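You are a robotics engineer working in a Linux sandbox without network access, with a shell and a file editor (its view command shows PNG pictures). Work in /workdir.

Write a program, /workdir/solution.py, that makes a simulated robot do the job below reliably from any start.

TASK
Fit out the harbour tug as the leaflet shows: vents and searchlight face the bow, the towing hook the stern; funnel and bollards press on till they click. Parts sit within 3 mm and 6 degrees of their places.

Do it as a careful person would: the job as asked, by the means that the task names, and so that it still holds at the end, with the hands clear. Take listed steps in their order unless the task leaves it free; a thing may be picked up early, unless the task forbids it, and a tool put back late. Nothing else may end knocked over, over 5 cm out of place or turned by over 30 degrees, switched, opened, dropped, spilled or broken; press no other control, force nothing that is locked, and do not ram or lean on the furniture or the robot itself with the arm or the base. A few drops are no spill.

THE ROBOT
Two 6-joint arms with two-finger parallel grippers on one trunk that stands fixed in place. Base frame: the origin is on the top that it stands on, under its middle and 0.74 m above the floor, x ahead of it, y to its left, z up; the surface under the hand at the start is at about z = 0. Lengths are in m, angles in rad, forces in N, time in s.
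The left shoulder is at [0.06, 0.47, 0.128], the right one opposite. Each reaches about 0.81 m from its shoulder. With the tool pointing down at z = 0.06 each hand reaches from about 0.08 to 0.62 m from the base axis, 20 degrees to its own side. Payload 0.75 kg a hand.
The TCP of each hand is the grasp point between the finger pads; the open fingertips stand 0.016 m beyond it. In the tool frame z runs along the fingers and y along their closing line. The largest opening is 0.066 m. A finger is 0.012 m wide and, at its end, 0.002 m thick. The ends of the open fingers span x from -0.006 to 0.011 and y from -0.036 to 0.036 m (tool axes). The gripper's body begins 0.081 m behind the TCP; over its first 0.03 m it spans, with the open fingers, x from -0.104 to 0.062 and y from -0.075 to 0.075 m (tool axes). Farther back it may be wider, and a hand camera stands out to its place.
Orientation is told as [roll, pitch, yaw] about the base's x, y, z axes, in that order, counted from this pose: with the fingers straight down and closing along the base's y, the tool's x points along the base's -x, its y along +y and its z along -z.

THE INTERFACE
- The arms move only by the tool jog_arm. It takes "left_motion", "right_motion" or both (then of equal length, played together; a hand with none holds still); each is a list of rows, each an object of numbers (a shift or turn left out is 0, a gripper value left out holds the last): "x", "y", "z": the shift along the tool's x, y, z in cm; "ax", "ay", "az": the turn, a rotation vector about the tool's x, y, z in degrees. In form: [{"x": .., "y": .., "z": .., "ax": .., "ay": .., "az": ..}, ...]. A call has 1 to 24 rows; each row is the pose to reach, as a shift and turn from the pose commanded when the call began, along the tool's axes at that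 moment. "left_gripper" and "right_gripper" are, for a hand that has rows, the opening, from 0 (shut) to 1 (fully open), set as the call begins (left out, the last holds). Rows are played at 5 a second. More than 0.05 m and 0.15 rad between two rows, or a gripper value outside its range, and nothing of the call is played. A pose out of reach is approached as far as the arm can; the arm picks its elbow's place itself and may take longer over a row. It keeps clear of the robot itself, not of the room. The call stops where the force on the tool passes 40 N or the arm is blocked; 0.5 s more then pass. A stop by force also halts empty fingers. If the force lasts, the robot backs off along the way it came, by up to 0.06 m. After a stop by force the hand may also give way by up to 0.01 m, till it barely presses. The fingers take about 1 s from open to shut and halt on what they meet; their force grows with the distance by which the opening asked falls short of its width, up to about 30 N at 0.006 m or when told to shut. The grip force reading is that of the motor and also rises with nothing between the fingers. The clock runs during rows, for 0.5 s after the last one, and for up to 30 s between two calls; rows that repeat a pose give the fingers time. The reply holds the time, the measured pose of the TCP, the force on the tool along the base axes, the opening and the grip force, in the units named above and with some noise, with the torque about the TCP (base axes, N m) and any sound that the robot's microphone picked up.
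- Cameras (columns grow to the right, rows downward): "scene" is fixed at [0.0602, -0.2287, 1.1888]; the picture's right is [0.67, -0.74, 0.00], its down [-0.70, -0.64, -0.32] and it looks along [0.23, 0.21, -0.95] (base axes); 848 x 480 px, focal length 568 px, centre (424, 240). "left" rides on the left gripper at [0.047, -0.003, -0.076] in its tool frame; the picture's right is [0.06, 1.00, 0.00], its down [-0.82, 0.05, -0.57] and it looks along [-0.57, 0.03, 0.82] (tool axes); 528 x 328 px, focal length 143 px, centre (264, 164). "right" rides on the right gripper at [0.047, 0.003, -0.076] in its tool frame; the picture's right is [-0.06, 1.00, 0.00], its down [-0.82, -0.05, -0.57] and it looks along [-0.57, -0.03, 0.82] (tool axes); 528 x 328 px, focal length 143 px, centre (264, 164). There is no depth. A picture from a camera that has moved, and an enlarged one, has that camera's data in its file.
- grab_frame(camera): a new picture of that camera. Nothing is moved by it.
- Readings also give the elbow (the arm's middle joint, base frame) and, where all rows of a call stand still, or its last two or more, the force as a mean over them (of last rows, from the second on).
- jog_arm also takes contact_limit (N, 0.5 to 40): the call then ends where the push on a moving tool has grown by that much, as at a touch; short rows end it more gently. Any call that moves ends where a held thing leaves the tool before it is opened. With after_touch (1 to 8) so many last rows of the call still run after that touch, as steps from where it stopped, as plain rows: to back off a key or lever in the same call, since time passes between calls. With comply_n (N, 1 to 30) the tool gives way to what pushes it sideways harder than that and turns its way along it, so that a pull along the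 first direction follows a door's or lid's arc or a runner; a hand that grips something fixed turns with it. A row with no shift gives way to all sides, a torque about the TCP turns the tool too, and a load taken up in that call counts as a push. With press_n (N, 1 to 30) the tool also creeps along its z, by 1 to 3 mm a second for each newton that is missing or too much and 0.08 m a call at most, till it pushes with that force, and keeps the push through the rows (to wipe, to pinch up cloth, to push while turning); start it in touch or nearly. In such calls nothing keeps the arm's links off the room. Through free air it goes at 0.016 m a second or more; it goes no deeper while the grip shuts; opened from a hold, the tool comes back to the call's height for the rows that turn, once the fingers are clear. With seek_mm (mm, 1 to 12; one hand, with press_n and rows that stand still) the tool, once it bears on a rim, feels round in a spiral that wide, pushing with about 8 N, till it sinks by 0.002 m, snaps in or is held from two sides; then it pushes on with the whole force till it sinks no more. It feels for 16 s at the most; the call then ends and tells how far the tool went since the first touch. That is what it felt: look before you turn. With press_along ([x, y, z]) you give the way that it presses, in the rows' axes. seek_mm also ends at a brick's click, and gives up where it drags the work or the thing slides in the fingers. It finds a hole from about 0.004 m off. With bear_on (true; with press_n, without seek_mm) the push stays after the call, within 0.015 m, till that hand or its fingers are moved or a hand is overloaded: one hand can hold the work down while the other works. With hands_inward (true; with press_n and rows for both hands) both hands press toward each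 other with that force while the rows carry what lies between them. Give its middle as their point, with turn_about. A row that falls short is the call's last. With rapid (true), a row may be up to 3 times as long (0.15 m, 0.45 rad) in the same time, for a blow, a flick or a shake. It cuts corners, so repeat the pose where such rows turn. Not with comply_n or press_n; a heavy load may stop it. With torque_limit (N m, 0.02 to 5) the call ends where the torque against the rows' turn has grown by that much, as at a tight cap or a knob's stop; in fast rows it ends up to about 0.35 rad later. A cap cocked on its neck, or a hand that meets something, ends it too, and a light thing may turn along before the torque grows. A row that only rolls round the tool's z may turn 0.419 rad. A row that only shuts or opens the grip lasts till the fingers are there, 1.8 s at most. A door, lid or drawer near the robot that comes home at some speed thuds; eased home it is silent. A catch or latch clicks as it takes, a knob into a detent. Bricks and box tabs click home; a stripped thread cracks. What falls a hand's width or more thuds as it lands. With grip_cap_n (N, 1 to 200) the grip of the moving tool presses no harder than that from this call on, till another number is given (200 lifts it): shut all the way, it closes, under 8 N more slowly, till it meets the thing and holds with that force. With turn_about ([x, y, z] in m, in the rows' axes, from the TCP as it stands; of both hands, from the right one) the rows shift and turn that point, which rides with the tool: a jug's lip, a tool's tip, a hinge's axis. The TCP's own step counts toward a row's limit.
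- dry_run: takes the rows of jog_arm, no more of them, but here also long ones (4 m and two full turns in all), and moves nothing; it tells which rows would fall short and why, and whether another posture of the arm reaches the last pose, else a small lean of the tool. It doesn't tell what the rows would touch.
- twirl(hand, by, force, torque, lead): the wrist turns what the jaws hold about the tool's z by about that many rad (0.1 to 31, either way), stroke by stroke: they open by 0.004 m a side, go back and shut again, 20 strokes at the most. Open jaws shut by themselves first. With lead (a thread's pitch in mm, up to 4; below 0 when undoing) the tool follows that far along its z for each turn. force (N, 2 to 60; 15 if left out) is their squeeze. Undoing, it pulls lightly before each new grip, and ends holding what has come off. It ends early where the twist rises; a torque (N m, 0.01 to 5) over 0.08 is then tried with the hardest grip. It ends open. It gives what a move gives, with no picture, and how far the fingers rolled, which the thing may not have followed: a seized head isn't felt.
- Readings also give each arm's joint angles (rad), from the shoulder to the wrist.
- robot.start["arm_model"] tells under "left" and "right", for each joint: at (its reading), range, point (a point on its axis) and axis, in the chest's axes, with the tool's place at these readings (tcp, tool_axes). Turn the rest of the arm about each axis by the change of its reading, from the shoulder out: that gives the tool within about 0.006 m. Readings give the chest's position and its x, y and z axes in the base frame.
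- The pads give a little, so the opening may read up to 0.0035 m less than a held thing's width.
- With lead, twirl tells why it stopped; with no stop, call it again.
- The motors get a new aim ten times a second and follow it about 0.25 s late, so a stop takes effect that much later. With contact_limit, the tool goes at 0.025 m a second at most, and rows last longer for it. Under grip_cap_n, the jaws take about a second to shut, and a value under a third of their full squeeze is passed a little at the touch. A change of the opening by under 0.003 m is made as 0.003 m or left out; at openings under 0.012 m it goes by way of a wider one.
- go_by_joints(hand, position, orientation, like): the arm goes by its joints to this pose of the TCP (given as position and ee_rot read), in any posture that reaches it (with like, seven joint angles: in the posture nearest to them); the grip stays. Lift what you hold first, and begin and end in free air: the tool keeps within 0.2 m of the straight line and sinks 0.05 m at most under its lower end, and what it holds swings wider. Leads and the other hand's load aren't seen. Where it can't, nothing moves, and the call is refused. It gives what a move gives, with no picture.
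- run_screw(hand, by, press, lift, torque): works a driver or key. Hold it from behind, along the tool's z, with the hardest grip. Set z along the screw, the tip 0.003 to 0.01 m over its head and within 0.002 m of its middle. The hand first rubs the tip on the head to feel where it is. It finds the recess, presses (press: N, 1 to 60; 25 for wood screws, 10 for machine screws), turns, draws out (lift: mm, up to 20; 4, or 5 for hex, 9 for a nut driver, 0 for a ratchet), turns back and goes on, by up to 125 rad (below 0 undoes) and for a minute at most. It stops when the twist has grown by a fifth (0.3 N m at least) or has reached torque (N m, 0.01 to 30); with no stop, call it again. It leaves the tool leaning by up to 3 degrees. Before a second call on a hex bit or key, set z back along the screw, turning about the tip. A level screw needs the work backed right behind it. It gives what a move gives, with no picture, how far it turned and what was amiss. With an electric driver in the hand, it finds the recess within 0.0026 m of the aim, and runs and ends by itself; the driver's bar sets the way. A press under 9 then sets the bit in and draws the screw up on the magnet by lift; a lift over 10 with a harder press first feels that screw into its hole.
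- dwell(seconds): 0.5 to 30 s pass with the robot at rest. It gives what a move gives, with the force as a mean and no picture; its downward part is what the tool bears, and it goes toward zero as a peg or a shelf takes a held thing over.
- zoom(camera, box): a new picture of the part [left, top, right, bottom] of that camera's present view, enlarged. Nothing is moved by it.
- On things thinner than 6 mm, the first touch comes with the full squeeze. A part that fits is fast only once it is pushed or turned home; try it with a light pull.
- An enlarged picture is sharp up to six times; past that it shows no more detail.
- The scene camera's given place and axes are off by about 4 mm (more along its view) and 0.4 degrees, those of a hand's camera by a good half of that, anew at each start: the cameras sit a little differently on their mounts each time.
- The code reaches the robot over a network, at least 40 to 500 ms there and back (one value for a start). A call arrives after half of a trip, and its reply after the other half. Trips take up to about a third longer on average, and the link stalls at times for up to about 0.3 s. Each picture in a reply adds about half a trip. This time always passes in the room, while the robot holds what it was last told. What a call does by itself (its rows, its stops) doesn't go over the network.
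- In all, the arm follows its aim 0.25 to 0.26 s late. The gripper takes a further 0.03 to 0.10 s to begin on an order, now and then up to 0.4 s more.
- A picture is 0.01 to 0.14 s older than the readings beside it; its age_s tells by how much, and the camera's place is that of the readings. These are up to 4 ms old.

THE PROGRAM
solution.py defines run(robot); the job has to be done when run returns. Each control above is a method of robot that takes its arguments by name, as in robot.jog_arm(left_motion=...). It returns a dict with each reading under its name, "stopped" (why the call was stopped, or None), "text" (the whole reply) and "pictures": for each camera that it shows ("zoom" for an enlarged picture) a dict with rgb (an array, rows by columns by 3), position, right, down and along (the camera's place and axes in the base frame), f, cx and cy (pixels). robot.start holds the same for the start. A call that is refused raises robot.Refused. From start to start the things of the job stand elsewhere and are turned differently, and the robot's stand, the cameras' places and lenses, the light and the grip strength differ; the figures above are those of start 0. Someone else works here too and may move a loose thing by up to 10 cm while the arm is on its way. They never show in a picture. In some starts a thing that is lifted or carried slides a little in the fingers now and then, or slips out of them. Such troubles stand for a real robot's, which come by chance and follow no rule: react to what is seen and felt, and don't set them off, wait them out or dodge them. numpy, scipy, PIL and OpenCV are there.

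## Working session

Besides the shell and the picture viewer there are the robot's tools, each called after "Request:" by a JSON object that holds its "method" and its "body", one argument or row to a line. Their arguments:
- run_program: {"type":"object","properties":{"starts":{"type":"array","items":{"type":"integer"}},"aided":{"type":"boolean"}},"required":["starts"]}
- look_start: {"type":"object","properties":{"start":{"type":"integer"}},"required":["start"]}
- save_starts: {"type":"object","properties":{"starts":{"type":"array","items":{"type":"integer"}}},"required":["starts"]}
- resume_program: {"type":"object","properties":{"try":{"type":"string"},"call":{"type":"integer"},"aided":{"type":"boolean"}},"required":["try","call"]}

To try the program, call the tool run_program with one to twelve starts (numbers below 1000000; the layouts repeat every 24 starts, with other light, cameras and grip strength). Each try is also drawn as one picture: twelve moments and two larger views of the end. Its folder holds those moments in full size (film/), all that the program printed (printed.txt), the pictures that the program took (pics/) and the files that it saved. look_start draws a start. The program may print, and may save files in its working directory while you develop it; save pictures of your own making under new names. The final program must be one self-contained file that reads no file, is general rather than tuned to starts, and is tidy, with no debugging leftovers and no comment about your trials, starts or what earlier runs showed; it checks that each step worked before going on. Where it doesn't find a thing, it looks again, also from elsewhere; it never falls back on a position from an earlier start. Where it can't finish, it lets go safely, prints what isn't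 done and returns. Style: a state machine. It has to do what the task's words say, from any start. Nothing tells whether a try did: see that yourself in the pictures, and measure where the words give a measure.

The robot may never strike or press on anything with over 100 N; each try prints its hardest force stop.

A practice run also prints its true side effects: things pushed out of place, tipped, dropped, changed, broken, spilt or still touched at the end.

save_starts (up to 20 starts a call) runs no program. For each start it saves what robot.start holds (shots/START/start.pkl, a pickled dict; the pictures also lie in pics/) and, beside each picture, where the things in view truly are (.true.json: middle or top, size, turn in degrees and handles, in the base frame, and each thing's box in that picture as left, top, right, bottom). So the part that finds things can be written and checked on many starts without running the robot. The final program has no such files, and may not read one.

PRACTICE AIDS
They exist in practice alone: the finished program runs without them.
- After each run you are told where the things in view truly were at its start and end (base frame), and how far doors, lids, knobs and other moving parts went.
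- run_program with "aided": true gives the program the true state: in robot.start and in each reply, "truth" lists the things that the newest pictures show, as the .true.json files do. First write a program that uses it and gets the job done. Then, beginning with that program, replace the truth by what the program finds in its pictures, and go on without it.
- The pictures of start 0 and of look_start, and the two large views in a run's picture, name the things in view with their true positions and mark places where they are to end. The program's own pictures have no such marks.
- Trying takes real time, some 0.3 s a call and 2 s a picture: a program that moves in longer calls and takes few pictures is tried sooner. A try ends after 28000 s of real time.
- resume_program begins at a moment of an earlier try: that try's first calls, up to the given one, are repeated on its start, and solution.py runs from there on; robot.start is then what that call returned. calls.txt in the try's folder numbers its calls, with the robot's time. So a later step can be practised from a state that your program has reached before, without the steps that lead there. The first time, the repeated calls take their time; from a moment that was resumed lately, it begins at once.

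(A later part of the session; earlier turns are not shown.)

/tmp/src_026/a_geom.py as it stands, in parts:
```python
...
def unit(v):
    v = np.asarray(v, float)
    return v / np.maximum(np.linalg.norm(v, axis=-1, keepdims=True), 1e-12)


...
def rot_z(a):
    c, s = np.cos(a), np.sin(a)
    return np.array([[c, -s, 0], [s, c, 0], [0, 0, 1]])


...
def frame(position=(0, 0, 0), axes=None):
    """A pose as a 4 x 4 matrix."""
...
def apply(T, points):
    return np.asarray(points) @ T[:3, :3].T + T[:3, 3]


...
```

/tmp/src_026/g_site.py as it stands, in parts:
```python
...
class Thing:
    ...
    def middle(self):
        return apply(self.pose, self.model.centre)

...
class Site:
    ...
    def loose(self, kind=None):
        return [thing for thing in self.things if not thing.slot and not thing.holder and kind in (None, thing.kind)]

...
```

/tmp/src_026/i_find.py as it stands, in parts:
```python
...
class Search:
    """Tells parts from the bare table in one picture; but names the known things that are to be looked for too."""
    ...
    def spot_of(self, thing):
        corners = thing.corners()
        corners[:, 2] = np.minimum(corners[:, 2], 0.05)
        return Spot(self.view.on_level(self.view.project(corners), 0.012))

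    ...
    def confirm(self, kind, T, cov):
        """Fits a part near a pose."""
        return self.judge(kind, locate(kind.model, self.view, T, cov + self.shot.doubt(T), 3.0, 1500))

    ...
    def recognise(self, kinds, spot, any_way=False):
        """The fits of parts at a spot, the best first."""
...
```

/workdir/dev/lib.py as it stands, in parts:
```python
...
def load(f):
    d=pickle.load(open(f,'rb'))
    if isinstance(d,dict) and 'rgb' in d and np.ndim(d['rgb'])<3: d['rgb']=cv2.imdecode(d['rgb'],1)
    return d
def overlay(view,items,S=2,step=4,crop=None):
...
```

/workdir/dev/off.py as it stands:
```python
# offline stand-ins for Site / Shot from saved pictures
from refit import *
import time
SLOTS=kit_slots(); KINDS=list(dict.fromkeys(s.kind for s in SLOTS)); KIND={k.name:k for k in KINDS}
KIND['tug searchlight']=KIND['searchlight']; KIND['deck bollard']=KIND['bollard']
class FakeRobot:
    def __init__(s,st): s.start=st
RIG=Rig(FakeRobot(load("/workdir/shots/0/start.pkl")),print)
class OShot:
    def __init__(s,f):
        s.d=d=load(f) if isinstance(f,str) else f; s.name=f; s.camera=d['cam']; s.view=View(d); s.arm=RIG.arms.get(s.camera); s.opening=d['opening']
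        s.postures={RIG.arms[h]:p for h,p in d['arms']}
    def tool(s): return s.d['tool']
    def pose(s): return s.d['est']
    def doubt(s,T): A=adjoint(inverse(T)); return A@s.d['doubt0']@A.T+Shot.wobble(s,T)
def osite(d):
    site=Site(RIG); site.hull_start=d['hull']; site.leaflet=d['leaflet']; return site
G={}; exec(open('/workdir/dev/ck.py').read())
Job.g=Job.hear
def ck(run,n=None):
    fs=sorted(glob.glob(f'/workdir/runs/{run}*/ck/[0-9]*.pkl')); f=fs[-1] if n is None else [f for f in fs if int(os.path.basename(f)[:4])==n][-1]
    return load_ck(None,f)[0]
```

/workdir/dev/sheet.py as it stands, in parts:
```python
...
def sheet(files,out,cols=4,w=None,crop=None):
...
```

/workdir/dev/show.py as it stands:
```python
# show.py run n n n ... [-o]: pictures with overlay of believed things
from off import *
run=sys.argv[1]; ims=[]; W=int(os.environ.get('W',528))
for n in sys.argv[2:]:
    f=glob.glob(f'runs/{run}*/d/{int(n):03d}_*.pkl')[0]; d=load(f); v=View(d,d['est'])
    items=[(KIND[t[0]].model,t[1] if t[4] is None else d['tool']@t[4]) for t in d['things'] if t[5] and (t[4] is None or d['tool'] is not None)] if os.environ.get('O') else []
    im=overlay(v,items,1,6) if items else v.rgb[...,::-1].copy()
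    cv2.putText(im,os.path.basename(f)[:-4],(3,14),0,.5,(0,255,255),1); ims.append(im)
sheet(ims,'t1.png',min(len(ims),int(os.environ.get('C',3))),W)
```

```bash
cd /workdir; cat src/c_view.py; grep -n "def mast" -A14 src/d_things.py; grep -n "def searchlight" -A12 src/d_things.py; grep -n "def lifeboat" -A14 src/d_things.py; grep -n "def bollard" -A6 src/d_things.py
```

```text
# ---------------------------------------------------------------- pictures and fitting


class Camera:
    """The geometry of a picture: the camera's pose, and what blocks its sight, in some frame."""

    def __init__(self, picture, pose=None, blockers=()):
        self.f, self.centre = picture["f"], np.array([picture["cx"], picture["cy"]]) - 0.5
        self.shape = np.array(np.shape(picture["rgb"])[1::-1])
        self.told = camera_pose(picture)
        self.put(self.told if pose is None else pose, blockers)

    def put(self, pose, blockers=()):
        self.pose, self.blockers = pose, Cover(list(blockers))
        return self

    def pixels(self, points):
        """Pixel places of points in the camera's own frame."""
        return self.f * points[..., :2] / np.maximum(points[..., 2:], 1e-3) + self.centre

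    def project(self, points):
        return self.pixels(apply(inverse(self.pose), points))

    def rays(self, pixels):
        flat = (np.asarray(pixels, float) - self.centre) / self.f
        return np.concatenate([flat, np.ones_like(flat[..., :1])], -1) @ self.pose[:3, :3].T

    def on_level(self, pixels, z):
        rays = self.rays(pixels)
        return self.pose[:3, 3] + rays * (z - self.pose[2, 3]) / np.minimum(rays[..., 2:], -1e-3)

    def frames(self, points, border=4):
        """Which of the points lie within the picture."""
        local = apply(inverse(self.pose), points)
        at = self.pixels(local)
        return (local[:, 2] > 0.02) & (at > border).all(1) & (at < self.shape - 1 - border).all(1)

    def sees(self, points, margin=1.0 * MM, border=4):
        seen = self.frames(points, border)
        seen[seen] = ~self.blockers.hides(points[seen], self.pose[:3, 3], margin)
        return seen

    def outline(self, model, T, step, blocked=True):
        """The model's edge points that this view shows, with their places and normals in the picture."""
        local = inverse(self.pose) @ T
        found = model.outline(inverse(local)[:3, 3], step / self.f)
        keep = self.sees(apply(T, found[0])) if blocked else slice(None)
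        points, way, weight, index = (part[keep] for part in found)
        at = self.pixels(apply(local, points))
        along = unit(self.pixels(apply(local, points + 0.1 * MM * way)) - at)
        return Trace(points, at, along[:, ::-1] * [1, -1], weight, model.edges[index, 15:], local)


class View(Camera):
    """A picture, with the edges in it."""

    def __init__(self, picture, pose=None, blockers=()):
        super().__init__(picture, pose, blockers)
        self.rgb, self.fields = np.asarray(picture["rgb"]), {}
        self.image = cv2.GaussianBlur(self.rgb.astype(np.float32), (0, 0), 0.8)
        self.slope = [cv2.Sobel(self.image, cv2.CV_32F, dx, 1 - dx, scale=1 / 8) for dx in (1, 0)]
        self.level = cv2.GaussianBlur(self.image @ np.full(3, 1 / 3, np.float32), (0, 0), 2.5) + 25

    def crossings(self, trace, reach):
        """Offsets and strengths of the picture's edges along the normals of a trace."""
        steps = np.arange(-reach - 1, reach + 2, dtype=np.float32)
        grid = (trace.at[:, None] + steps[:, None] * trace.normal[:, None]).astype(np.float32)
        gx, gy, level = (cv2.remap(layer, grid, None, cv2.INTER_LINEAR, borderMode=cv2.BORDER_REPLICATE)
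                         for layer in (*self.slope, self.level))
        nx, ny = (trace.normal[:, k, None, None].astype(np.float32) for k in (0, 1))
        rise = gx * nx + gy * ny
        toned = np.maximum((rise * trace.tone[:, None]).sum(2), 0)
        across = np.where(trace.tone.any(1)[:, None], toned, np.sqrt((rise ** 2).mean(2)))
        along = np.sqrt(((gx * ny - gy * nx) ** 2).mean(2))
        a, b, c = across[:, :-2], across[:, 1:-1], across[:, 2:]
        offset = steps[1:-1] + np.clip(0.5 * (a - c) / np.minimum(a - 2 * b + c, -1e-6), -0.5, 0.5)
        contrast = np.maximum(b - 1.5 * along[:, 1:-1] - 0.3, 0) / level[:, 1:-1]
        strength = (b >= a) * (b > c) * contrast ** 2 / (contrast ** 2 + 0.02 ** 2)
        best = np.argsort(-strength, 1)[:, :5]
        return np.take_along_axis(offset, best, 1), np.take_along_axis(strength, best, 1)

    def edge_field(self, blur):
        """For eight directions, how well (in per cent) an edge of that direction is met within about blur pixels."""
        if not self.fields:
            gx, gy = self.slope
            thirds = np.full(3, 1 / 3, np.float32)
            c, s = (gx * gx - gy * gy) @ thirds, (2 * gx * gy) @ thirds
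            size = np.sqrt(np.hypot(c, s))
            contrast = np.maximum(size - 0.8 * cv2.blur(size, (11, 11)) - 0.3, 0) / self.level
            strength = 100 * contrast ** 2 / (contrast ** 2 + 0.02 ** 2) / np.maximum(size ** 2, 1e-6)
            turns = np.arange(8, dtype=np.float32) * np.float32(np.pi / 4)
            self.fields[0] = [np.uint8(np.maximum(2 * (c * np.cos(a) + s * np.sin(a)) - size ** 2, 0) * strength + 0.5)
                              for a in turns]
        if blur not in self.fields:
            disc = cv2.getStructuringElement(cv2.MORPH_ELLIPSE, (2 * (blur // 2) + 1,) * 2)
            self.fields[blur] = np.int8([cv2.GaussianBlur(cv2.dilate(layer, disc), (0, 0), 0.3 + blur / 3)
                                         for layer in self.fields[0]])
        return self.fields[blur]

    def look_up(self, layers, which, points):
        """Values of picture layers at points (x, y, z) of the camera's frame; 0 outside the picture."""
        x, y, z = points
        scale = np.float32(self.f) / np.maximum(z, 1e-3)
        column, row = ((flat * scale + np.float32(middle + 0.5)).astype(np.int32) for flat, middle in zip((x, y), self.centre))
        width, height = map(int, self.shape)
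        inside = (column >= 0) & (column < width) & (row >= 0) & (row < height)
        return layers.take(np.int32(which) * (width * height) + row * width + column, mode="clip") * inside

    def edge_scores(self, trace, moves, blur):
        """The support for a trace after each of the moves, which are given in the camera's frame."""
        points = np.float32(np.c_[apply(trace.local, trace.points), np.ones(len(trace.at))].T)
        moved = np.float32(moves[:, :3].swapaxes(0, 1)) @ points
        return self.look_up(self.edge_field(blur), trace.directions(), moved) @ trace.shares() / 100

    def jacobian(self, trace):
        """How the edge points move along their normals with a twist of the thing."""
        P = apply(trace.local, trace.points)
        pull = np.c_[trace.normal, -(trace.normal * P[:, :2]).sum(1) / P[:, 2]] * (self.f / P[:, 2:])
        pull = pull @ trace.local[:3, :3]
        return np.c_[pull, np.cross(trace.points, pull)]


class Trace:
    """Edge points of a model as one view shows them."""

    def __init__(self, points, at, normal, weight, tone, local):
        self.points, self.at, self.normal, self.weight, self.tone, self.local = points, at, normal, weight, tone, local

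    def shares(self):
        return np.float32(self.weight / self.weight.sum())

    def directions(self):
        return np.rint(np.arctan2(self.normal[:, 1], self.normal[:, 0]) / (np.pi / 8)).astype(int) % 8


class Fit:
    """A fitted pose with its covariance and the share of the outline that the picture bears out."""

    def __init__(self, pose, cov, support=0.0, count=0):
        self.pose, self.cov, self.support, self.count = pose, cov, support, count
        self.score = support


def camera_pose(picture):
    axes = np.array([picture["right"], picture["down"], picture["along"]]).T
    u, _, v = np.linalg.svd(axes)
    return frame(picture["position"], u @ v)


def refine(model, views, start, cov, reaches=(8, 4, 3), step=4.0, prior=None):
    """Draws a model's edges onto those of the pictures; cov is the doubt about the prior pose."""
    T, prior = start, start if prior is None else prior
    stiffness = np.linalg.inv(cov)
    fit = Fit(T, cov)
    for reach in reaches:
        traces = [(view, view.outline(model, T, step)) for view in views]
        traces = [(view, trace) for view, trace in traces if len(trace.at) > 3]
        if not traces:
            return Fit(T, cov)
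        found = [view.crossings(trace, max(reach, 3)) for view, trace in traces]
        offset, strength = (np.concatenate(part) for part in zip(*found))
        J = np.concatenate([view.jacobian(trace) for view, trace in traces])
        weight = np.concatenate([trace.weight for _, trace in traces])
        away, twist = to_twist(inverse(prior) @ T), np.zeros(6)
        for width in np.geomspace(reach / 2, max(reach / 5, 0.7), 6):
            likely = strength * np.exp(-0.5 * ((offset - (J @ twist)[:, None]) / width) ** 2)
            total = likely.sum(1)
            aim = (likely * offset).sum(1) / np.maximum(total, 1e-9)
            trust = weight * total / (total + 0.2) * min(1, step / 12) / width ** 2
            info = (J.T * trust) @ J
            twist = np.linalg.solve(info + stiffness, (J.T * trust) @ aim - stiffness @ away)
        T = T @ from_twist(twist)
        near = (strength * np.exp(-0.5 * ((offset - (J @ twist)[:, None]) / 1.2) ** 2)).max(1)
        fit = Fit(T, np.linalg.inv(info + stiffness), weight @ near / weight.sum(), len(weight))
    return fit


def guesses(model, view, T, cov, budget=6000, keep=3):
    """The poses, within the doubt about T, at which the model's edges meet most of the picture's."""
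    trace = view.outline(model, T, 4.0)
    if len(trace.at) > 160:
        trace = view.outline(model, T, len(trace.at) / 35)
    if len(trace.at) < 8:
        return [], 0.0
    root = np.linalg.cholesky(cov)
    pull = view.jacobian(trace) @ root
    power, ways = np.linalg.eigh(pull.T @ pull / len(pull))
    sways, ways = np.sqrt(np.maximum(power[:1:-1], 1e-9)), root @ ways[:, :1:-1]
    step = 2.0
    while np.prod(2 * (3 * sways // step) + 1) > 2 * budget:
        step *= 1.2
    grid = np.stack(np.meshgrid(*[np.arange(-(3 * s // step), 3 * s // step + 1) * step / s for s in sways]), -1)
    grid = grid.reshape(-1, len(sways))
    grid = grid[np.linalg.norm(grid, axis=1) < 3.3]
    twists = grid @ ways.T
    moves = frames(twists[:, :3], Rotation.from_rotvec(twists[:, 3:]).as_matrix())
    scores = view.edge_scores(trace, trace.local @ moves @ inverse(trace.local), 2 * int(0.8 * step + 0.5) + 1)
    scores = scores - 0.006 * (grid ** 2).sum(1)
    found = []
    while len(found) < keep and scores.max() > (0.8 * found[0][0] if found else -1):
        k = scores.argmax()
        found.append((scores[k], T @ moves[k]))
        scores[np.linalg.norm((grid - grid[k]) * sways, axis=1) < 2.5 * step] = -2
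    return [(score, pose) for score, pose in found], step


def locate(model, view, T, cov, step=4.0, budget=6000):
    """Fits a model near the pose T, searching as widely as the doubt about it asks."""
    found, coarse = guesses(model, view, T, cov, budget)
    reaches = [int(reach) for reach in np.geomspace(max(2.5 * coarse, 6), 3, 3 + (coarse > 3))]
    fits = [refine(model, [view], pose, cov, reaches, step, T) for _, pose in found]
    return max(fits, key=lambda fit: fit.support, default=Fit(T, cov))
131:def mast(foot=18, height=16, thick=7.5, thin=5.5, yard=101.7, yard_length=44, spar=2.7, ball=7.6, top=131):
132-    round_off = [(top + ball / 2 * (np.sin(a) - 1), ball * np.cos(a)) for a in np.linspace(-1.3, 1.3, 5)]
133-    return Model([block(foot, foot, 0, height, "white", 1),
134-                  turned([(height, thick), (top - 0.8 * ball, thin)], "pine", sides=12, crease=0),
135-                  turned([(-yard_length / 2, spar), (yard_length / 2, spar)], "pine", place=along_y(yard), sides=12, crease=0),
136-                  turned(round_off, "brass", sides=12, crease=0)])
137-
138-
139-def anchor_winch(length=22, width=32, height=11, rounding=1, axle=19.3, cheek=18.5, outer=14, inner=11, drum=12):
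140-    return Model([block(length, width, 0, height, "fir", rounding),
141-                  turned([(-inner, drum), (inner, drum)], "rope", place=along_y(axle))]
142-                 + [turned([(side * inner, cheek), (side * outer, cheek)], "fir", place=along_y(axle), crease=0.3)
143-                    for side in (1, -1)])
144-
145-
125:def searchlight(foot=13, height=12, diameter=15, drum=15.2, axle=19.5, lens=13):
126-    ends = [(-drum / 2, diameter - 2), (1 - drum / 2, diameter), (drum / 2 - 1, diameter), (drum / 2, diameter - 2)]
127-    return Model([block(foot, foot, 0, height, "brass", 0.6), turned(ends, "brass", place=along_x(axle), crease=0.3),
128-                  turned([(drum / 2 - 1, lens), (drum / 2 + 0.5, lens)], "white", place=along_x(axle))])
129-
130-
131-def mast(foot=18, height=16, thick=7.5, thin=5.5, yard=101.7, yard_length=44, spar=2.7, ball=7.6, top=131):
132-    round_off = [(top + ball / 2 * (np.sin(a) - 1), ball * np.cos(a)) for a in np.linspace(-1.3, 1.3, 5)]
133-    return Model([block(foot, foot, 0, height, "white", 1),
134-                  turned([(height, thick), (top - 0.8 * ball, thin)], "pine", sides=12, crease=0),
135-                  turned([(-yard_length / 2, spar), (yard_length / 2, spar)], "pine", place=along_y(yard), sides=12, crease=0),
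136-                  turned(round_off, "brass", sides=12, crease=0)])
137-
153:def lifeboat(length=56, width=25.3, chock=36, chock_width=18, keel=11, keel_length=45, keel_width=19, bilge=15.3,
154-             bilge_length=52.2, bilge_width=24.2, sheer=22, ridge=26, ridge_length=36, ridge_width=4, fullness=0.8):
155-    def lofted(*rings):
156-        a = np.arange(24) * np.pi / 12
157-        x, y = np.cos(a) / 2, np.sign(np.sin(a)) * np.abs(np.sin(a)) ** fullness / 2
158-        return [np.c_[x * long, y * wide, np.full(24, z)] for z, long, wide in rings]
159-    gunwale = (sheer, length, width)
160-    return Model([block(chock, chock_width, 0, keel, "brown", 0.8),
161-                  Solid(lofted((keel, keel_length, keel_width), (bilge, bilge_length, bilge_width), gunwale), "rust", crease=0),
162-                  Solid(lofted(gunwale, (ridge, ridge_length, ridge_width)), "cream", crease=0)])
163-
164-
165-def funnel(diameter=32, band=34, band_top=46, height=62, bore=14.6):
166-    bands = ((0, band, "yellow"), (band, band_top, "red"), (band_top, height, "black"))
167-    return Model([turned([(low, diameter), (high, diameter)], colour, sides=28) for low, high, colour in bands],
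179:def bollard(diameter=15, flange=2, foot=3.5, shaft=11.9, neck=15.5, brim=20, height=22, cap=15, crown=9.6, bore=6.6):
180-    return Model([turned([(0, diameter), (flange, diameter), (foot, shaft)], "black", sides=24, crease=0.7),
181-                  turned([(foot, shaft), (neck, shaft)], "black", sides=24, seams=(0, 1)),
182-                  turned([(neck, shaft), (brim, cap), (height, crown)], "black", sides=24, seams=(0,))],
183-                 [drawn_lines(oval(0, bore), -UP, crease=2.0, tone=[0.58] * 3)])
184-
185-
```

```bash
cd /workdir; cat dev/refit.py | head -40; cat dev/v6.py | head -40; cat dev/ck.py; cat src/f_rig.py | sed -n 45,127p
```

```text
from lib import *
from bundle import bundle, show
import inspect
exec(open('dev/kinds0.py').read())
def dview(f,extra=()):
    d=load(f); B=HULL.placed(d['hull'])+standing_things()+list(extra)
    if d['leaflet'] is not None: B+=LEAFLET.placed(d['leaflet'])
    if d['tool'] is not None: B+=[(s,d['tool']) for s in finger_solids(d['opening'])]
    v=View(d,d['est'],B); v.d=d; v.name=f; return v
def flat(T,xy,z,tilt,yaw):
    A=adjoint(frame((0,0,0),T[:3,:3].T)); return A@spread([xy,xy,z],[tilt,tilt,yaw])@A.T
def params(name): return {k:float(v.default) for k,v in inspect.signature(BUILD[name]).parameters.items()}
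def gather(name):
    m=MODELS[name]; obs=[]
    for f in sorted(glob.glob('runs/012_*/d/p*.pkl')):
        o=load(f)['thing']
        if o['name']!=name: continue
        st=int(f.split('start')[1].split('/')[0]); v=dview(f,[x for t in truth(st) if t['name'] in MODELS and np.linalg.norm(np.subtract(t['centre'],o['centre']))>.005 for x in MODELS[t['name']].placed(true_pose(t,MODELS[t['name']]))])
        Ts=[true_pose(o,m,k) for k in (np.arange(0,2,1/6) if name=='deck bollard' else (0,.5,1,1.5) if o['tilt']>45 else (0,))]
        fits=[(locate(m,v,T,flat(T,3,.7,.3,8 if name=='deck bollard' else 1.5),3,1500),T) for T in Ts]
        r,T=max(fits,key=lambda x:x[0].support)
        if r.support>.3 and r.count>40: obs.append(dict(views=[v],T=r.pose,prior=T,cov=flat(T,3,.7,.3,8 if name=='deck bollard' else 1.5),min=.3))
    return obs
if __name__=='__main__':
    ims=[]
    for name in BUILD:
        if sys.argv[1:] and not any(a in name for a in sys.argv[1:]): continue
        p=params(name); b=lambda q:BUILD[name](**q); obs=gather(name)
        for reach in (7,4,3): p,sd=bundle(b,p,list(p),obs,2,reach,verbose=False,psig={k:1. for k in p})
        print(name,len(obs),np.round(np.percentile([o['sup'] for o in obs],[10,50]),2),', '.join(f'{k}={v:.1f}' for k,v in p.items()))
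        obs.sort(key=lambda o:-o['views'][0].pose[2,2]); m=b(p)
        ims+=[overlay(o['views'][0],[(m,o['T'])],1,5,(300,300)) for o in obs[:int(os.environ.get('N',2))]]
    sheet(ims,'t1.png',6 if len(ims)<25 else 8,None if len(ims)<25 else 240)
from refit import *
ims=[load(f'runs/012_start{s}/d/scene.pkl')['rgb'][...,::-1] for s in (2,4,5,10)]
sheet([np.ascontiguousarray(i) for i in ims],'t1.png',2)
import pickle,os,types,shutil
def save_ck(job,state,f):
    kinds={id(s.kind):('kind',s.kind.name) for s in job.site.slots}; kinds.update({id(s.kind.model):('model',s.kind.name) for s in job.site.slots})
    kinds[id(job.rig.robot)]=('robot',''); kinds[id(job.site.standing)]=('standing','')
    class P(pickle.Pickler):
        def persistent_id(s,o):
            if isinstance(o,(type,types.FunctionType)) and globals().get(o.__name__) is o: return ('global',o.__name__)
            return kinds.get(id(o))
    os.makedirs(os.path.dirname(f),exist_ok=True); job.rig.reading.pop('pictures',None)
    P(open(f,'wb')).dump((job,state,G.get('calls',0)))
def load_ck(robot,f):
    start=pickle.load(open(os.path.dirname(f)+'/start.pkl','rb')); fake=types.SimpleNamespace(start=start); fresh=Job(fake)
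    if robot is not None: os.makedirs('ck',exist_ok=True); shutil.copy(os.path.dirname(f)+'/start.pkl','ck/start.pkl')
    K={s.kind.name:s.kind for s in fresh.site.slots}
    class U(pickle.Unpickler):
        def persistent_load(s,p):
            a,n=p; return {'global':lambda:globals()[n],'kind':lambda:K[n],'model':lambda:K[n].model,'robot':lambda:robot or fake,'standing':lambda:fresh.site.standing}[a]()
    job,state,calls=U(open(f,'rb')).load(); th=Thing(fresh.site.slots[0].kind,np.eye(4),None)
    for o,n in [(job,fresh),(job.site,fresh.site),(job.rig,fresh.rig),*zip(job.arms,fresh.arms),*zip(job.site.slots,fresh.site.slots)]+[(t,th) for t in job.site.things]:
        for k,v in vars(n).items():
            if not hasattr(o,k): setattr(o,k,v)
    if robot is not None: job.rig.reading.update({k:v for k,v in robot.start.items() if k!='pictures'})
    return job,state,calls
        self.postures = {arm: (arm.joints(), arm.opening()) for arm in rig.arms.values() if arm is not self.arm}
        if self.arm:
            self.told, self.opening = self.arm.told_joints(), self.arm.opening()

    def tool(self):
        return self.arm.chain.pose(self.told + self.rig.errors.of_joints(self.arm, self.told))

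    def pose(self):
        if self.arm:
            return self.tool() @ self.arm.lens()
        return self.view.told @ from_twist(self.rig.errors.of("scene"))

    def sight(self):
        return Camera(self.picture, self.pose())

    def reach(self, T):
        """How the errors move a thing at the pose T, as this picture shows it, in the thing's own frame."""
        reach = np.zeros((6, len(self.rig.errors.values)))
        block = reach[:, Errors.BLOCKS[self.camera]]
        block[:, -6:] = -adjoint(inverse(T) @ self.pose())
        if self.arm:
            joints = -adjoint(inverse(T) @ frame(self.tool()[:3, 3])) @ self.arm.chain.jacobian(self.told)
            block[:, :6], block[:, 6:9] = joints, (joints * self.arm.chain.weight(self.told))[:, SAGGING]
            block[:, 9:15] = -adjoint(inverse(T) @ self.arm.chain.base)
        return reach

    def wobble(self, T):
        """The doubt about a thing's pose that no error accounts for."""
        if not self.arm:
            return spread(0.3, 0.05)
        carry = adjoint(inverse(T) @ self.tool())
        return carry @ spread(0.35, 0.12) @ carry.T

    def doubt(self, T):
        reach = self.reach(T)
        return reach @ self.rig.errors.cov @ reach.T + self.wobble(T)


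class Rig:
    """The robot with its latest readings; the listener is told whether each sound was one of snapping on or popping off."""

    def __init__(self, robot, listener):
        self.robot, self.listener, self.reading = robot, listener, dict(robot.start)
        self.arms = {side: Arm(self, side) for side in SIDES}
        self.errors = Errors(self.arms)
        self.wide = {name: {key: value for key, value in picture.items() if key != "rgb"}
                     for name, picture in robot.start["pictures"].items()}
        self.shapes = {name: np.array(np.shape(picture["rgb"])[1::-1]) for name, picture in robot.start["pictures"].items()}

    def call(self, control, **arguments):
        try:
            reply = getattr(self.robot, control)(**arguments)
        except self.robot.Refused as refusal:
            raise Trouble(f"{control} was refused: {refusal}") from refusal
        if "pictures" not in reply or not reply["pictures"]:
            self.reading.update(reply)
        for sound in re.findall("snap|click|pop", " ".join(re.findall("^heard.*", reply["text"], re.MULTILINE))):
            self.listener(sound != "pop")
        return reply

    def eye(self, camera):
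        if camera in self.arms:
            return self.arms[camera].pose() @ self.arms[camera].lens()
        return camera_pose(self.wide[camera]) @ from_twist(self.errors.of("scene"))

    def shoot(self, camera, points=None, border=0.0, most=6.0):
        """Takes a picture, enlarged to show the points with a border (m) round them."""
        shape, lens = self.shapes[camera], self.wide[camera]
        if points is not None:
            local = apply(inverse(self.eye(camera)), points)
            scale = lens["f"] / np.maximum(local[:, 2:], 0.02)
            at = local[:, :2] * scale + [lens["cx"], lens["cy"]]
            low, high = np.clip((at - border * scale).min(0), 0, shape), np.clip((at + border * scale).max(0), 0, shape)
            share = max(((high - low) / shape).max(), 1 / most)
            if share < 0.95:
                return self.zoom(camera, (low + high) / 2, share)
        return Shot(self, camera, self.call("grab_frame", camera=camera)["pictures"][camera])

    def zoom(self, camera, middle, share):
        shape = self.shapes[camera]
        corner = np.clip(middle - share * shape / 2, 0, (1 - share) * shape)
        box = np.r_[corner, np.minimum(corner + share * shape, shape)]
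        return Shot(self, camera, self.call("zoom", camera=camera, box=box.tolist())["pictures"]["zoom"])
```

```bash
cd /workdir; sed -i 's/    def pose(s): return s.d\[.est.\]/&\n    def wobble(s,T): return Shot.wobble(s,T)/' dev/off.py; grep -n wobble dev/off.py; time python3 dev/o1.py 025 026
```

```text
15:    def wobble(s,T): return Shot.wobble(s,T)
16:    def doubt(s,T): A=adjoint(inverse(T)); return A@s.d['doubt0']@A.T+Shot.wobble(s,T)
searchlight approach 27 score 90.0 margin pct [-22. -16.   3.  12.  19.] neg: [('5/35', '253', -1), ('6/18', '329', -7), ('6/18', '397', -22), ('6/19', '270', -20)]
searchlight align 51 score 48.0 margin pct [-17.  -8.  -1.   7.  24.] neg: [('5/29', '293', -2), ('5/34', '304', -1), ('5/34', '305', -1), ('5/35', '254', -10), ('6/18', '330', -17), ('6/18', '332', -17), ('6/18', '398', -3), ('6/18', '399', -5), ('6/22', '261', -1), ('6/22', '263', 0)]
searchlight verify 89 score 84.0 margin pct [-39. -23. -15.  20.  30.] neg: [('5/26', '270', 0), ('6/18', '335', -25), ('6/18', '336', -16), ('6/18', '338', -13), ('6/18', '339', -21), ('6/18', '341', -15), ('6/18', '342', -18), ('6/18', '346', -9), ('6/18', '347', -12), ('6/18', '379', -33), ('6/18', '381', -21), ('6/18', '382', -18), ('6/18', '384', -15), ('6/18', '385', -17), ('6/18', '389', -11), ('6/18', '390', -14), ('6/18', '392', -33), ('6/18', '393', -39), ('6/18', '395', -20), ('6/18', '396', -24), ('6/18', '408', -15), ('6/18', '410', -15), ('6/18', '411', -17)]
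mast approach 31 score 168.0 margin pct [ -2.   0.  53. 117. 145.] neg: [('6/21', '274', -1), ('6/21', '276', -2)]
mast verify 46 score 128.0 margin pct [-11.   9.  22.  45.  68.] neg: [('5/27', '277', -11)]
towing post approach 26 score 73.0 margin pct [13. 18. 24. 35. 47.] neg: []
towing post align 31 score 33.0 margin pct [ 2.  7. 10. 15. 25.] neg: []
towing post verify 48 score 48.0 margin pct [-3.  8. 13. 17. 31.] neg: [('5/34', '212', -3)]
cowl vent approach 46 score 82.0 margin pct [38. 42. 47. 61. 94.] neg: []
cowl vent align 50 score 51.0 margin pct [10. 24. 30. 52. 72.] neg: []
cowl vent verify 95 score 63.0 margin pct [-9.  1. 35. 51. 69.] neg: [('5/24', '285', -7), ('5/27', '263', -4), ('6/18', '369', -1), ('6/20', '315', -9)]
real	2m9.245s
user	4m5.417s
sys	0m1.907s
```

```bash
cd /workdir; cat > dev/o2.py <<'EOF'
from o1 import *
d=load('runs/026_start21/d/252_approach.pkl'); site,t=rebuild(d); sh=OShot(d); s=Search(site,sh,[t]); ims=[]
for k in range(2):
    f=s.confirm(t.kind,t.pose@frame(axes=rot_z(k*np.pi/2)),t.cov); print(k,f.score,f.support,f.count,f.tinted,f.shown)
    ims.append(overlay(s.view,[(t.model,f.pose)],2,5))
print([round(f.score) for f in s.recognise([t.kind],s.spot_of(t))])
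sheet(ims,'t1.png',2,700)
EOF
python3 dev/o2.py; sed -i 's/fits.append(s.judge(kind,locate(kind.model,s.view,T@Q,A@cov@A.T,3.0,1500)))/fits.append(s.confirm(kind,T@Q,level_doubt(T,1,.5,1,2)) if st=="verify" else s.judge(kind,locate(kind.model,s.view,T@Q,A@cov@A.T,3.0,1500)))/; s/not in (.approach.,.align.,.verify.): continue/not in ("approach","verify"): continue/' dev/o1.py; time N=11 python3 dev/o1.py 026
```

```text
0 191.85823821587857 0.7114854741376071 161 0.68098915 1.0
1 192.44052739610143 0.709306121727552 161 0.6972409 0.9431818181818182
[193, 187, 142]
searchlight approach 13 score 90.0 margin pct [-22. -21.  -9.  13.  23.] neg: [('6/18', '329', -7), ('6/18', '397', -22), ('6/19', '270', -20)]
searchlight verify 53 score 85.0 margin pct [-39. -31. -20.  19.  31.] neg: [('6/18', '335', -30), ('6/18', '336', -15), ('6/18', '338', -14), ('6/18', '339', -23), ('6/18', '341', -15), ('6/18', '342', -19), ('6/18', '346', -11), ('6/18', '347', -12), ('6/18', '379', -34), ('6/18', '381', -19), ('6/18', '382', -18), ('6/18', '384', -14), ('6/18', '385', -25), ('6/18', '389', -11), ('6/18', '390', -14), ('6/18', '392', -39), ('6/18', '393', -38), ('6/18', '395', -21), ('6/18', '396', -26), ('6/18', '408', -17), ('6/18', '410', -16), ('6/18', '411', -17)]
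mast approach 16 score 173.0 margin pct [ -2.  -1.   2. 108. 137.] neg: [('6/21', '274', -1), ('6/21', '276', -2)]
mast verify 19 score 131.0 margin pct [-5. 16. 21. 43. 67.] neg: [('6/21', '319', -5)]
towing post approach 11 score 76.0 margin pct [30. 30. 33. 42. 47.] neg: []
towing post verify 20 score 49.0 margin pct [10. 11. 14. 18. 33.] neg: []
cowl vent approach 20 score 79.0 margin pct [38. 41. 44. 61. 95.] neg: []
cowl vent verify 43 score 63.0 margin pct [-12.  31.  35.  49.  65.] neg: [('6/18', '369', -3), ('6/20', '315', -12)]
engine casing approach 15 score 475.0 margin pct [ 26.  36. 111. 130. 154.] neg: []
engine casing verify 19 score 351.0 margin pct [120. 124. 128. 139. 152.] neg: []
deckhouse approach 12 score 623.0 margin pct [368. 374. 383. 409. 422.] neg: []
deckhouse verify 18 score 506.0 margin pct [302. 316. 349. 360. 383.] neg: []
wheelhouse approach 10 score 342.0 margin pct [114. 114. 123. 157. 185.] neg: []
wheelhouse verify 26 score 375.0 margin pct [ 94. 102. 108. 155. 206.] neg: []
wheelhouse roof approach 10 score 164.0 margin pct [ 98.  98.  99. 105. 124.] neg: []
wheelhouse roof verify 40 score 136.0 margin pct [ 82.  90.  94. 105. 113.] neg: []
anchor winch approach 11 score 146.0 margin pct [186. 186. 191. 212. 229.] neg: []
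anchor winch verify 21 score 98.0 margin pct [ 68.  74.  84. 129. 155.] neg: []
radio receiver approach 13 score 120.0 margin pct [ 92.  95.  99. 104. 116.] neg: []
radio receiver verify 24 score 99.0 margin pct [ 63.  68.  71.  90. 109.] neg: []
ballast weight approach 14 score 73.0 margin pct [33. 39. 43. 56. 74.] neg: []
ballast weight verify 24 score 69.0 margin pct [33. 38. 44. 49. 64.] neg: []
real	1m40.675s
user	3m12.436s
sys	0m1.042s
```

View /workdir/t1.png

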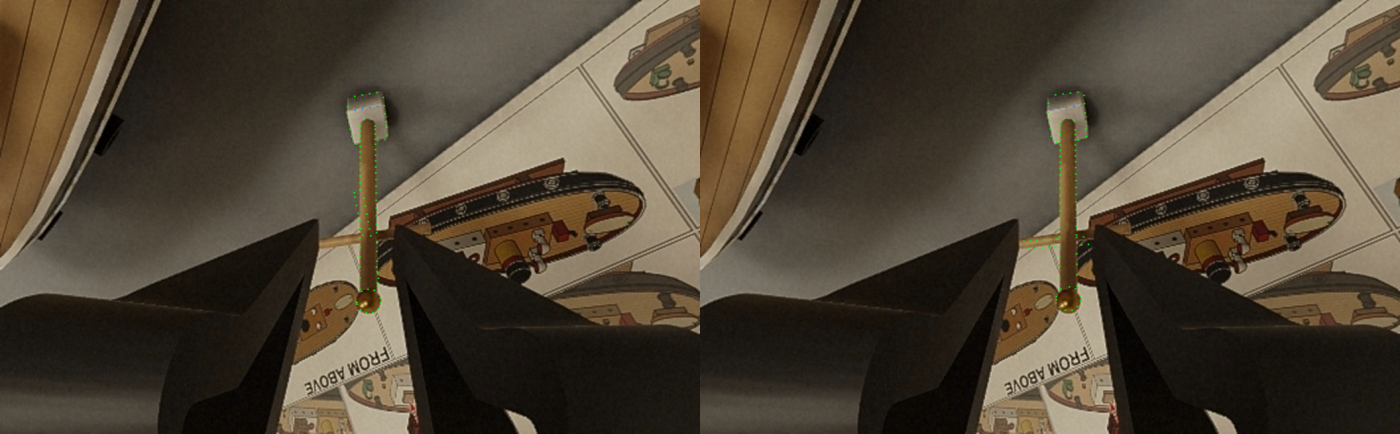

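```bash
cd /workdir; sed -n 8,75p runs/026_start21/log.txt | cut -c1-110 | grep -v "hull surprise"; cat > dev/o3.py <<'EOF'
from o1 import *
job=ck('026_start21',int(sorted(os.listdir('runs/026_start21/ck'))[1][:4]))
for t in job.site.loose(): print(t.kind.name,t.sure,len(t.eyes),(t.middle()*1e3).round(),[(unit(e-t.middle())).round(2) for e in t.eyes] if not t.sure else '')
EOF
ls runs/026_start21/ck | head -3; python3 dev/o3.py
```

```text
  44.4 survey @27
  44.4    #15 found engine casing [332. 340.  22.] up1.0 sh1.00 False
  44.4    #15 found bollard [307. 229.   7.] up-0.0 sh1.00 False
  44.4    #16 found deckhouse [  57. -255.   25.] up1.0 sh1.00 False
  44.4    #17 found wheelhouse [ 270. -128.   19.] up1.0 sh1.00 False
  44.4    #18 found funnel [275.  98.  17.] up0.0 sh1.00 False
  44.4    #18 found radio receiver [227. -17.  10.] up1.0 sh1.00 False
  44.4    #18 found ballast weight [180. 106.  11.] up1.0 sh0.83 False
  44.4    #18 found bollard [288.   0.   7.] up-0.0 sh0.78 False
  44.4    #19 found wheelhouse roof [ 537. -255.    9.] up1.0 sh1.00 False
  44.4    #20 found anchor winch [ 359. -293.   14.] up1.0 sh1.00 False
  44.4    #20 found searchlight [ 268. -262.   13.] up1.0 sh0.91 False
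  44.4    #21 found drive motor [466. 265.  14.] up1.0 sh1.00 False
  44.4    #21 found bollard [478. 168.   8.] up0.0 sh0.83 False
  44.4    #22 found radio receiver [227. -17.  10.] up1.0 sh1.00 False
  44.4    #22 found bollard [288.   0.   7.] up-0.0 sh1.00 False
  44.4    #23 found ballast weight [181. 105.  11.] up1.0 sh1.00 False
  44.4    #24 found battery pack [ 506. -101.   13.] up1.0 sh1.00 False
  44.4    #24 found mast [544.  66.  65.] up1.0 sh0.11 False
  44.4    #25 found lifeboat [558. 380.  13.] up1.0 sh1.00 False
  44.4    #26 found mast [527.  75.  65.] up1.0 sh1.00 False
  44.4    #27 found towing post [131. 189.  14.] up1.0 sh1.00 False
  44.4    #27 found bollard [181. 267.   7.] up0.0 sh1.00 False
  44.4    #28 found searchlight [ 268. -262.   13.] up1.0 sh1.00 False
  44.4    #29 found cowl vent [223. 352.  21.] up1.0 sh1.00 False
  44.4    #29 found bollard [181. 267.   7.] up0.0 sh1.00 False
  44.4    #30 found cowl vent [ 54. 229.  21.] up1.0 sh1.00 False
  44.4    #31 found cowl vent [223. 352.  21.] up1.0 sh1.00 False
  44.4    #33 found bollard [478. 168.   7.] up-0.0 sh1.00 False
  44.4 inspect @48
  63.5    #36 found engine casing [332. 341.  24.] up1.0 sh1.00 True
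  63.5    #37 found bollard [181. 267.   8.] up-0.0 sh1.00 True
  63.5    #38 found cowl vent [223. 353.  21.] up1.0 sh1.00 True
  63.5 inspect @53
  68.6    #40 found bollard [307. 230.   7.] up0.0 sh1.00 True
  68.6    #41 found funnel [275.  99.  16.] up-0.0 sh1.00 True
  68.6 inspect @57
  71.7    #43 found ballast weight [180. 106.  10.] up1.0 sh1.00 True
  71.7 inspect @60
  75.0    #45 found wheelhouse [ 270. -127.   20.] up1.0 sh1.00 True
  75.0    #46 found radio receiver [227. -16.  11.] up1.0 sh1.00 True
  75.0    #47 found bollard [288.   1.   8.] up-0.0 sh1.00 True
  75.0 inspect @65
  79.1    #49 found towing post [131. 190.  15.] up1.0 sh1.00 True
  79.1    #50 found cowl vent [ 54. 229.  21.] up1.0 sh1.00 True
  79.1 inspect @69
  84.1    #52 found drive motor [466. 265.  14.] up1.0 sh0.92 True
  84.1    #53 found bollard [479. 168.   7.] up-0.0 sh1.00 True
  84.1 inspect @73
  88.4 inspect @76
  90.7 inspect @79
  92.7 inspect @82
 102.3    #61 found battery pack [506. -99.  14.] up1.0 sh1.00 True
 102.3 inspect @87
 104.8    #63 found wheelhouse roof [ 537. -253.    9.] up1.0 sh1.00 True
 104.8 inspect @90
 107.5    #65 found anchor winch [ 359. -292.   14.] up1.0 sh1.00 True
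 107.5 inspect @93
 109.6    #67 found searchlight [ 268. -262.   12.] up1.0 sh1.00 True
 109.6 inspect @96
 112.3    #69 found deckhouse [  58. -257.   25.] up1.0 sh1.00 True
 112.3 inspect @99
 120.4    #71 found lifeboat [558. 380.  14.] up1.0 sh1.00 True
 120.4 inspect @103
0027_survey.pkl
0103_choose.pkl
0112_align.pkl
mast False 3 [527.  75.  65.] [array([0.03, 0.1 , 0.99]), array([-0.33, -0.12,  0.94]), array([-0.51,  0.25,  0.82])]
engine casing True 0 [332. 341.  24.] 
bollard True 0 [181. 267.   8.] 
cowl vent True 1 [223. 353.  21.] 
bollard True 1 [307. 230.   7.] 
funnel True 0 [275.  99.  16.] 
ballast weight True 1 [180. 106.  10.] 
wheelhouse True 0 [ 270. -127.   20.] 
radio receiver True 1 [227. -16.  11.] 
bollard True 0 [288.   1.   8.] 
towing post True 1 [131. 190.  15.] 
cowl vent True 0 [ 54. 229.  21.] 
drive motor True 0 [466. 265.  14.] 
bollard True 1 [479. 168.   7.] 
battery pack True 1 [506. -99.  14.] 
wheelhouse roof True 1 [ 537. -253.    9.] 
anchor winch True 1 [ 359. -292.   14.] 
searchlight True 1 [ 268. -262.   12.] 
deckhouse True 1 [  58. -257.   25.] 
lifeboat True 1 [558. 380.  14.] 
```

```bash
cd /workdir; ls runs/026_start21/d | sed -n 54,60p | tr '\n' ' '; O=1 C=3 W=520 python3 dev/show.py 026_start21 54 55 56 57 58 59
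```

```text
054_inspect.pkl 055_inspect.pkl 056_inspect.pkl 057_inspect.pkl 058_inspect.pkl 059_inspect.pkl 060_inspect.pkl 
```

View /workdir/t1.png

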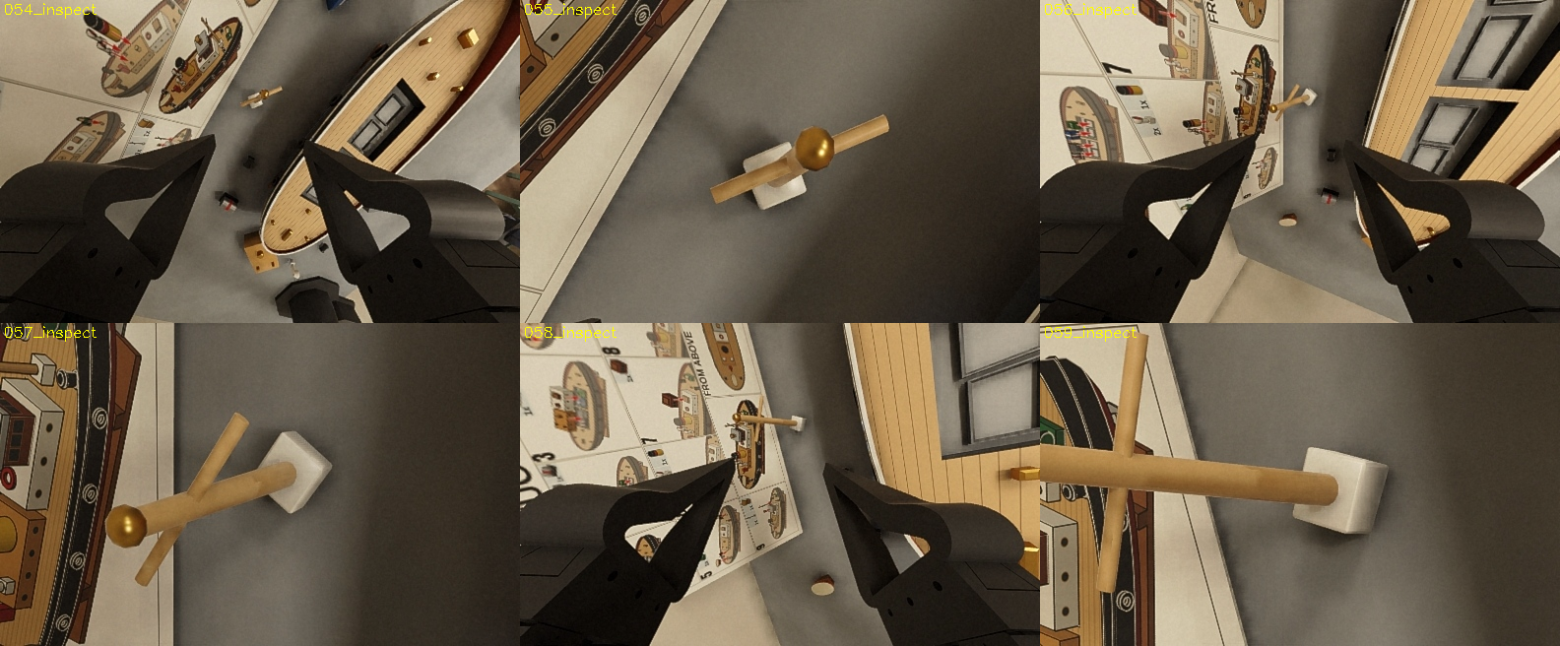

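```bash
cd /workdir; grep -n "towing post" runs/026_start13/log.txt | cut -c1-130 | head; cat > dev/o4.py <<'EOF'
from o1 import *
last=None
for f in sorted(glob.glob('runs/026_start13/d/*.pkl')):
    d=pickle.load(open(f,'rb')); cur=[tuple((apply(t[1],KIND[t[0]].model.centre)*1e3).round()) for t in d['things'] if t[0]=='towing post']
    if cur!=last: print(os.path.basename(f),[tuple(map(int,c)) for c in cur]); last=cur
EOF
python3 dev/o4.py | head -30; cat dev/pv2.py | head -50; cat dev/j6.py
```

```text
13:  22.9    #13 found towing post [517.  99.  14.] up1.0 sh1.00 False
30:  22.9    #21 found towing post [517.  99.  14.] up1.0 sh1.00 False
51:  68.1    #64 found towing post [496.  99.   5.] up1.0 sh1.00 True
56:  90.6    #94 found towing post [502.  91.  15.] up1.0 sh0.60 True
64: 110.4    #109 found towing post [517. 105.  15.] up1.0 sh1.00 True
230: 237.2 EVENT shove towing post
239: 264.6 EVENT look_about towing post
001_find_hull.pkl []
014_survey.pkl [(517, 99, 14)]
065_inspect.pkl [(496, 99, 5)]
095_inspect.pkl [(496, 99, 5), (502, 91, 15)]
104_inspect.pkl [(493, 113, -10), (502, 91, 15)]
110_inspect.pkl [(493, 113, -10), (517, 105, 15)]
157_look_about.pkl [(517, 105, 15)]
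209_inspect.pkl [(512, 96, 19)]
210_inspect.pkl [(513, 96, 18)]
218_inspect.pkl [(521, 92, 23)]
232_inspect.pkl [(517, 87, 21)]
263_align.pkl [(525, 115, 17)]
# pv2.py RUN:CK ... : zoomed plan views round the hull
from off import *
def draw(site,S=1500,mark=(),extra=()):
    c=site.hull()[:2,3]; im=np.full((int(.36*S),int(.62*S),3),235,np.uint8); px=lambda p:np.int32(np.c_[(c[1]+.31-p[:,1])*S,(c[0]+.27-p[:,0])*S])
    for s,T in site.solids(site.things):
        P=apply(T,s.corners); cv2.polylines(im,[cv2.convexHull(px(P))],True,(150,150,150) if P[:,2].max()>.03 else (0,140,220))
    for t in site.things:
        for s in t.model.solids: cv2.polylines(im,[cv2.convexHull(px(apply(t.pose,s.corners)))],True,(0,0,255) if t in mark else (90,0,0))
        cv2.putText(im,t.kind.name.split()[-1][:4],tuple(map(int,px(t.middle()[None])[0]+[10,-10])),0,.4,(0,110,0))
    for P,col in extra: cv2.polylines(im,[px(P)],False,col,2)
    return im
if __name__=='__main__':
    ims=[]
    for a in sys.argv[1:]:
        r,n=a.split(':'); site=ck(r,int(n)).site; im=draw(site); cv2.putText(im,a,(5,20),0,.6,(0,0,0),1); ims.append(im)
        for t in site.loose():
            if t.middle()[0]>site.hull()[0,3] and abs(t.middle()[1]-site.hull()[1,3])<.3: print(a,t.kind.name,(t.middle()*1e3).round())
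    cv2.imwrite('t1.png',np.concatenate([np.concatenate(ims[k:k+2],1) for k in range(0,len(ims),2)],0))
from j4 import *
if sys.argv[1]=='real':
    R=[]
    for i in range(12):
        site=first(i).site; c=Cover(HULL.placed(site.hull()))
        for t in site.things:
            P=apply(t.pose,t.model.points); loc=apply(inverse(site.hull()),t.middle())
            R.append((c.distance(P,.1).min()*1e3,min(np.linalg.norm((t.middle()-a.chain.base[:3,3])[:2]) for a in site.rig.arms.values()),loc[0]*1e3,loc[1]*1e3,t.kind.name))
    print([(round(r[0]),round(r[2]),round(r[3]),r[4][-5:]) for r in sorted(R)[:24]]); print(np.round(sorted(r[1] for r in R)[-14:],3)); print(sum(r[0]<40 for r in R)/12, [(round(r[2]),round(r[3]),r[4][-5:]) for r in sorted(R,key=lambda r:-r[1])[:14]])
    print([first(i).site.hull()[:2,3].round(3).tolist() for i in range(12)])
else:
    rng=np.random.default_rng(int(sys.argv[1])); t0=time.time(); n=0; bad=[]; sites=[first(i).site for i in range(12)]; C=[]
    while time.time()-t0<float(sys.argv[2]):
        site=sites[rng.integers(12)]; arms=list(site.rig.arms.values()); slot=site.slots[rng.integers(20)]; k=slot.kind; room=Room(site.solids(site.things))
        T=frame([rng.uniform(.15,.55),rng.uniform(-.35,.35),0],rot_z(rng.uniform(0,6.28)))@k.usual[0]; th=Thing(k,T,None)
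        d=Cover(HULL.placed(site.hull())).distance(apply(T,k.model.points),.1).min(); loc=apply(inverse(site.hull()),th.middle())
        if not .008<d<.04 or min(np.linalg.norm((th.middle()-a.chain.base[:3,3])[:2]) for a in arms)>.625: continue
        if Cover(HULL.placed(site.hull())).distance(th.middle()[None]*[1,1,0]+.07*UP,.1)[0]<.008: continue
        n+=1; c=least_cost(arms,source_of(arms,room,th)); C.append(c)
        if c>10: print(k.name,f'{c:.1f} d{d*1e3:.0f}',(loc[:2]*1e3).round(),th.middle()[:2].round(3),flush=True)
    print(n,np.percentile(np.minimum(C,99),[50,70,80,90,95]).round(1))
```

```bash
cd /workdir; O=1 C=4 W=400 python3 dev/show.py 026_start13 21 64 94 109; sed -n 48,66p runs/026_start13/log.txt | cut -c1-120; cat dev/show.py
```

```text
  59.3    #56 found funnel [286.   9.  14.] up0.0 sh1.00 True
  59.3    #58 found cowl vent [ 170. -149.   21.] up1.0 sh1.00 True
  59.3 inspect @71
  68.1    #64 found towing post [496.  99.   5.] up1.0 sh1.00 True
  68.1    #66 found drive motor [215.  82.  23.] up1.0 sh1.00 True
  68.1 inspect @89
  78.8    #91 found engine casing [111. 125.  31.] up1.0 sh1.00 True
  78.8 inspect @107
  90.6    #94 found towing post [502.  91.  15.] up1.0 sh0.60 True
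  90.6    #99 found lifeboat [463.  34.  19.] up1.0 sh0.84 True
  90.6    #100 found cowl vent [305. 257.  24.] up1.0 sh1.00 False
  90.6 inspect @118
  99.5    #105 found bollard [182.   3.   7.] up-0.0 sh1.00 True
  99.5    #106 found cowl vent [299. 275.  14.] up1.0 sh1.00 True
  99.5 inspect @125
 110.4    #109 found lifeboat [477.  49.  15.] up1.0 sh1.00 True
 110.4    #109 found towing post [517. 105.  15.] up1.0 sh1.00 True
 110.4    #109 found bollard [449. -23.   8.] up0.0 sh1.00 True
 110.4    #111 found wheelhouse roof [ 522. -279.   11.] up1.0 sh1.00 True
# show.py run n n n ... [-o]: pictures with overlay of believed things
from off import *
run=sys.argv[1]; ims=[]; W=int(os.environ.get('W',528))
for n in sys.argv[2:]:
    f=glob.glob(f'runs/{run}*/d/{int(n):03d}_*.pkl')[0]; d=load(f); v=View(d,d['est'])
    items=[(KIND[t[0]].model,t[1] if t[4] is None else d['tool']@t[4]) for t in d['things'] if t[5] and (t[4] is None or d['tool'] is not None)] if os.environ.get('O') else []
    im=overlay(v,items,1,6) if items else v.rgb[...,::-1].copy()
    cv2.putText(im,os.path.basename(f)[:-4],(3,14),0,.5,(0,255,255),1); ims.append(im)
sheet(ims,'t1.png',min(len(ims),int(os.environ.get('C',3))),W)
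```

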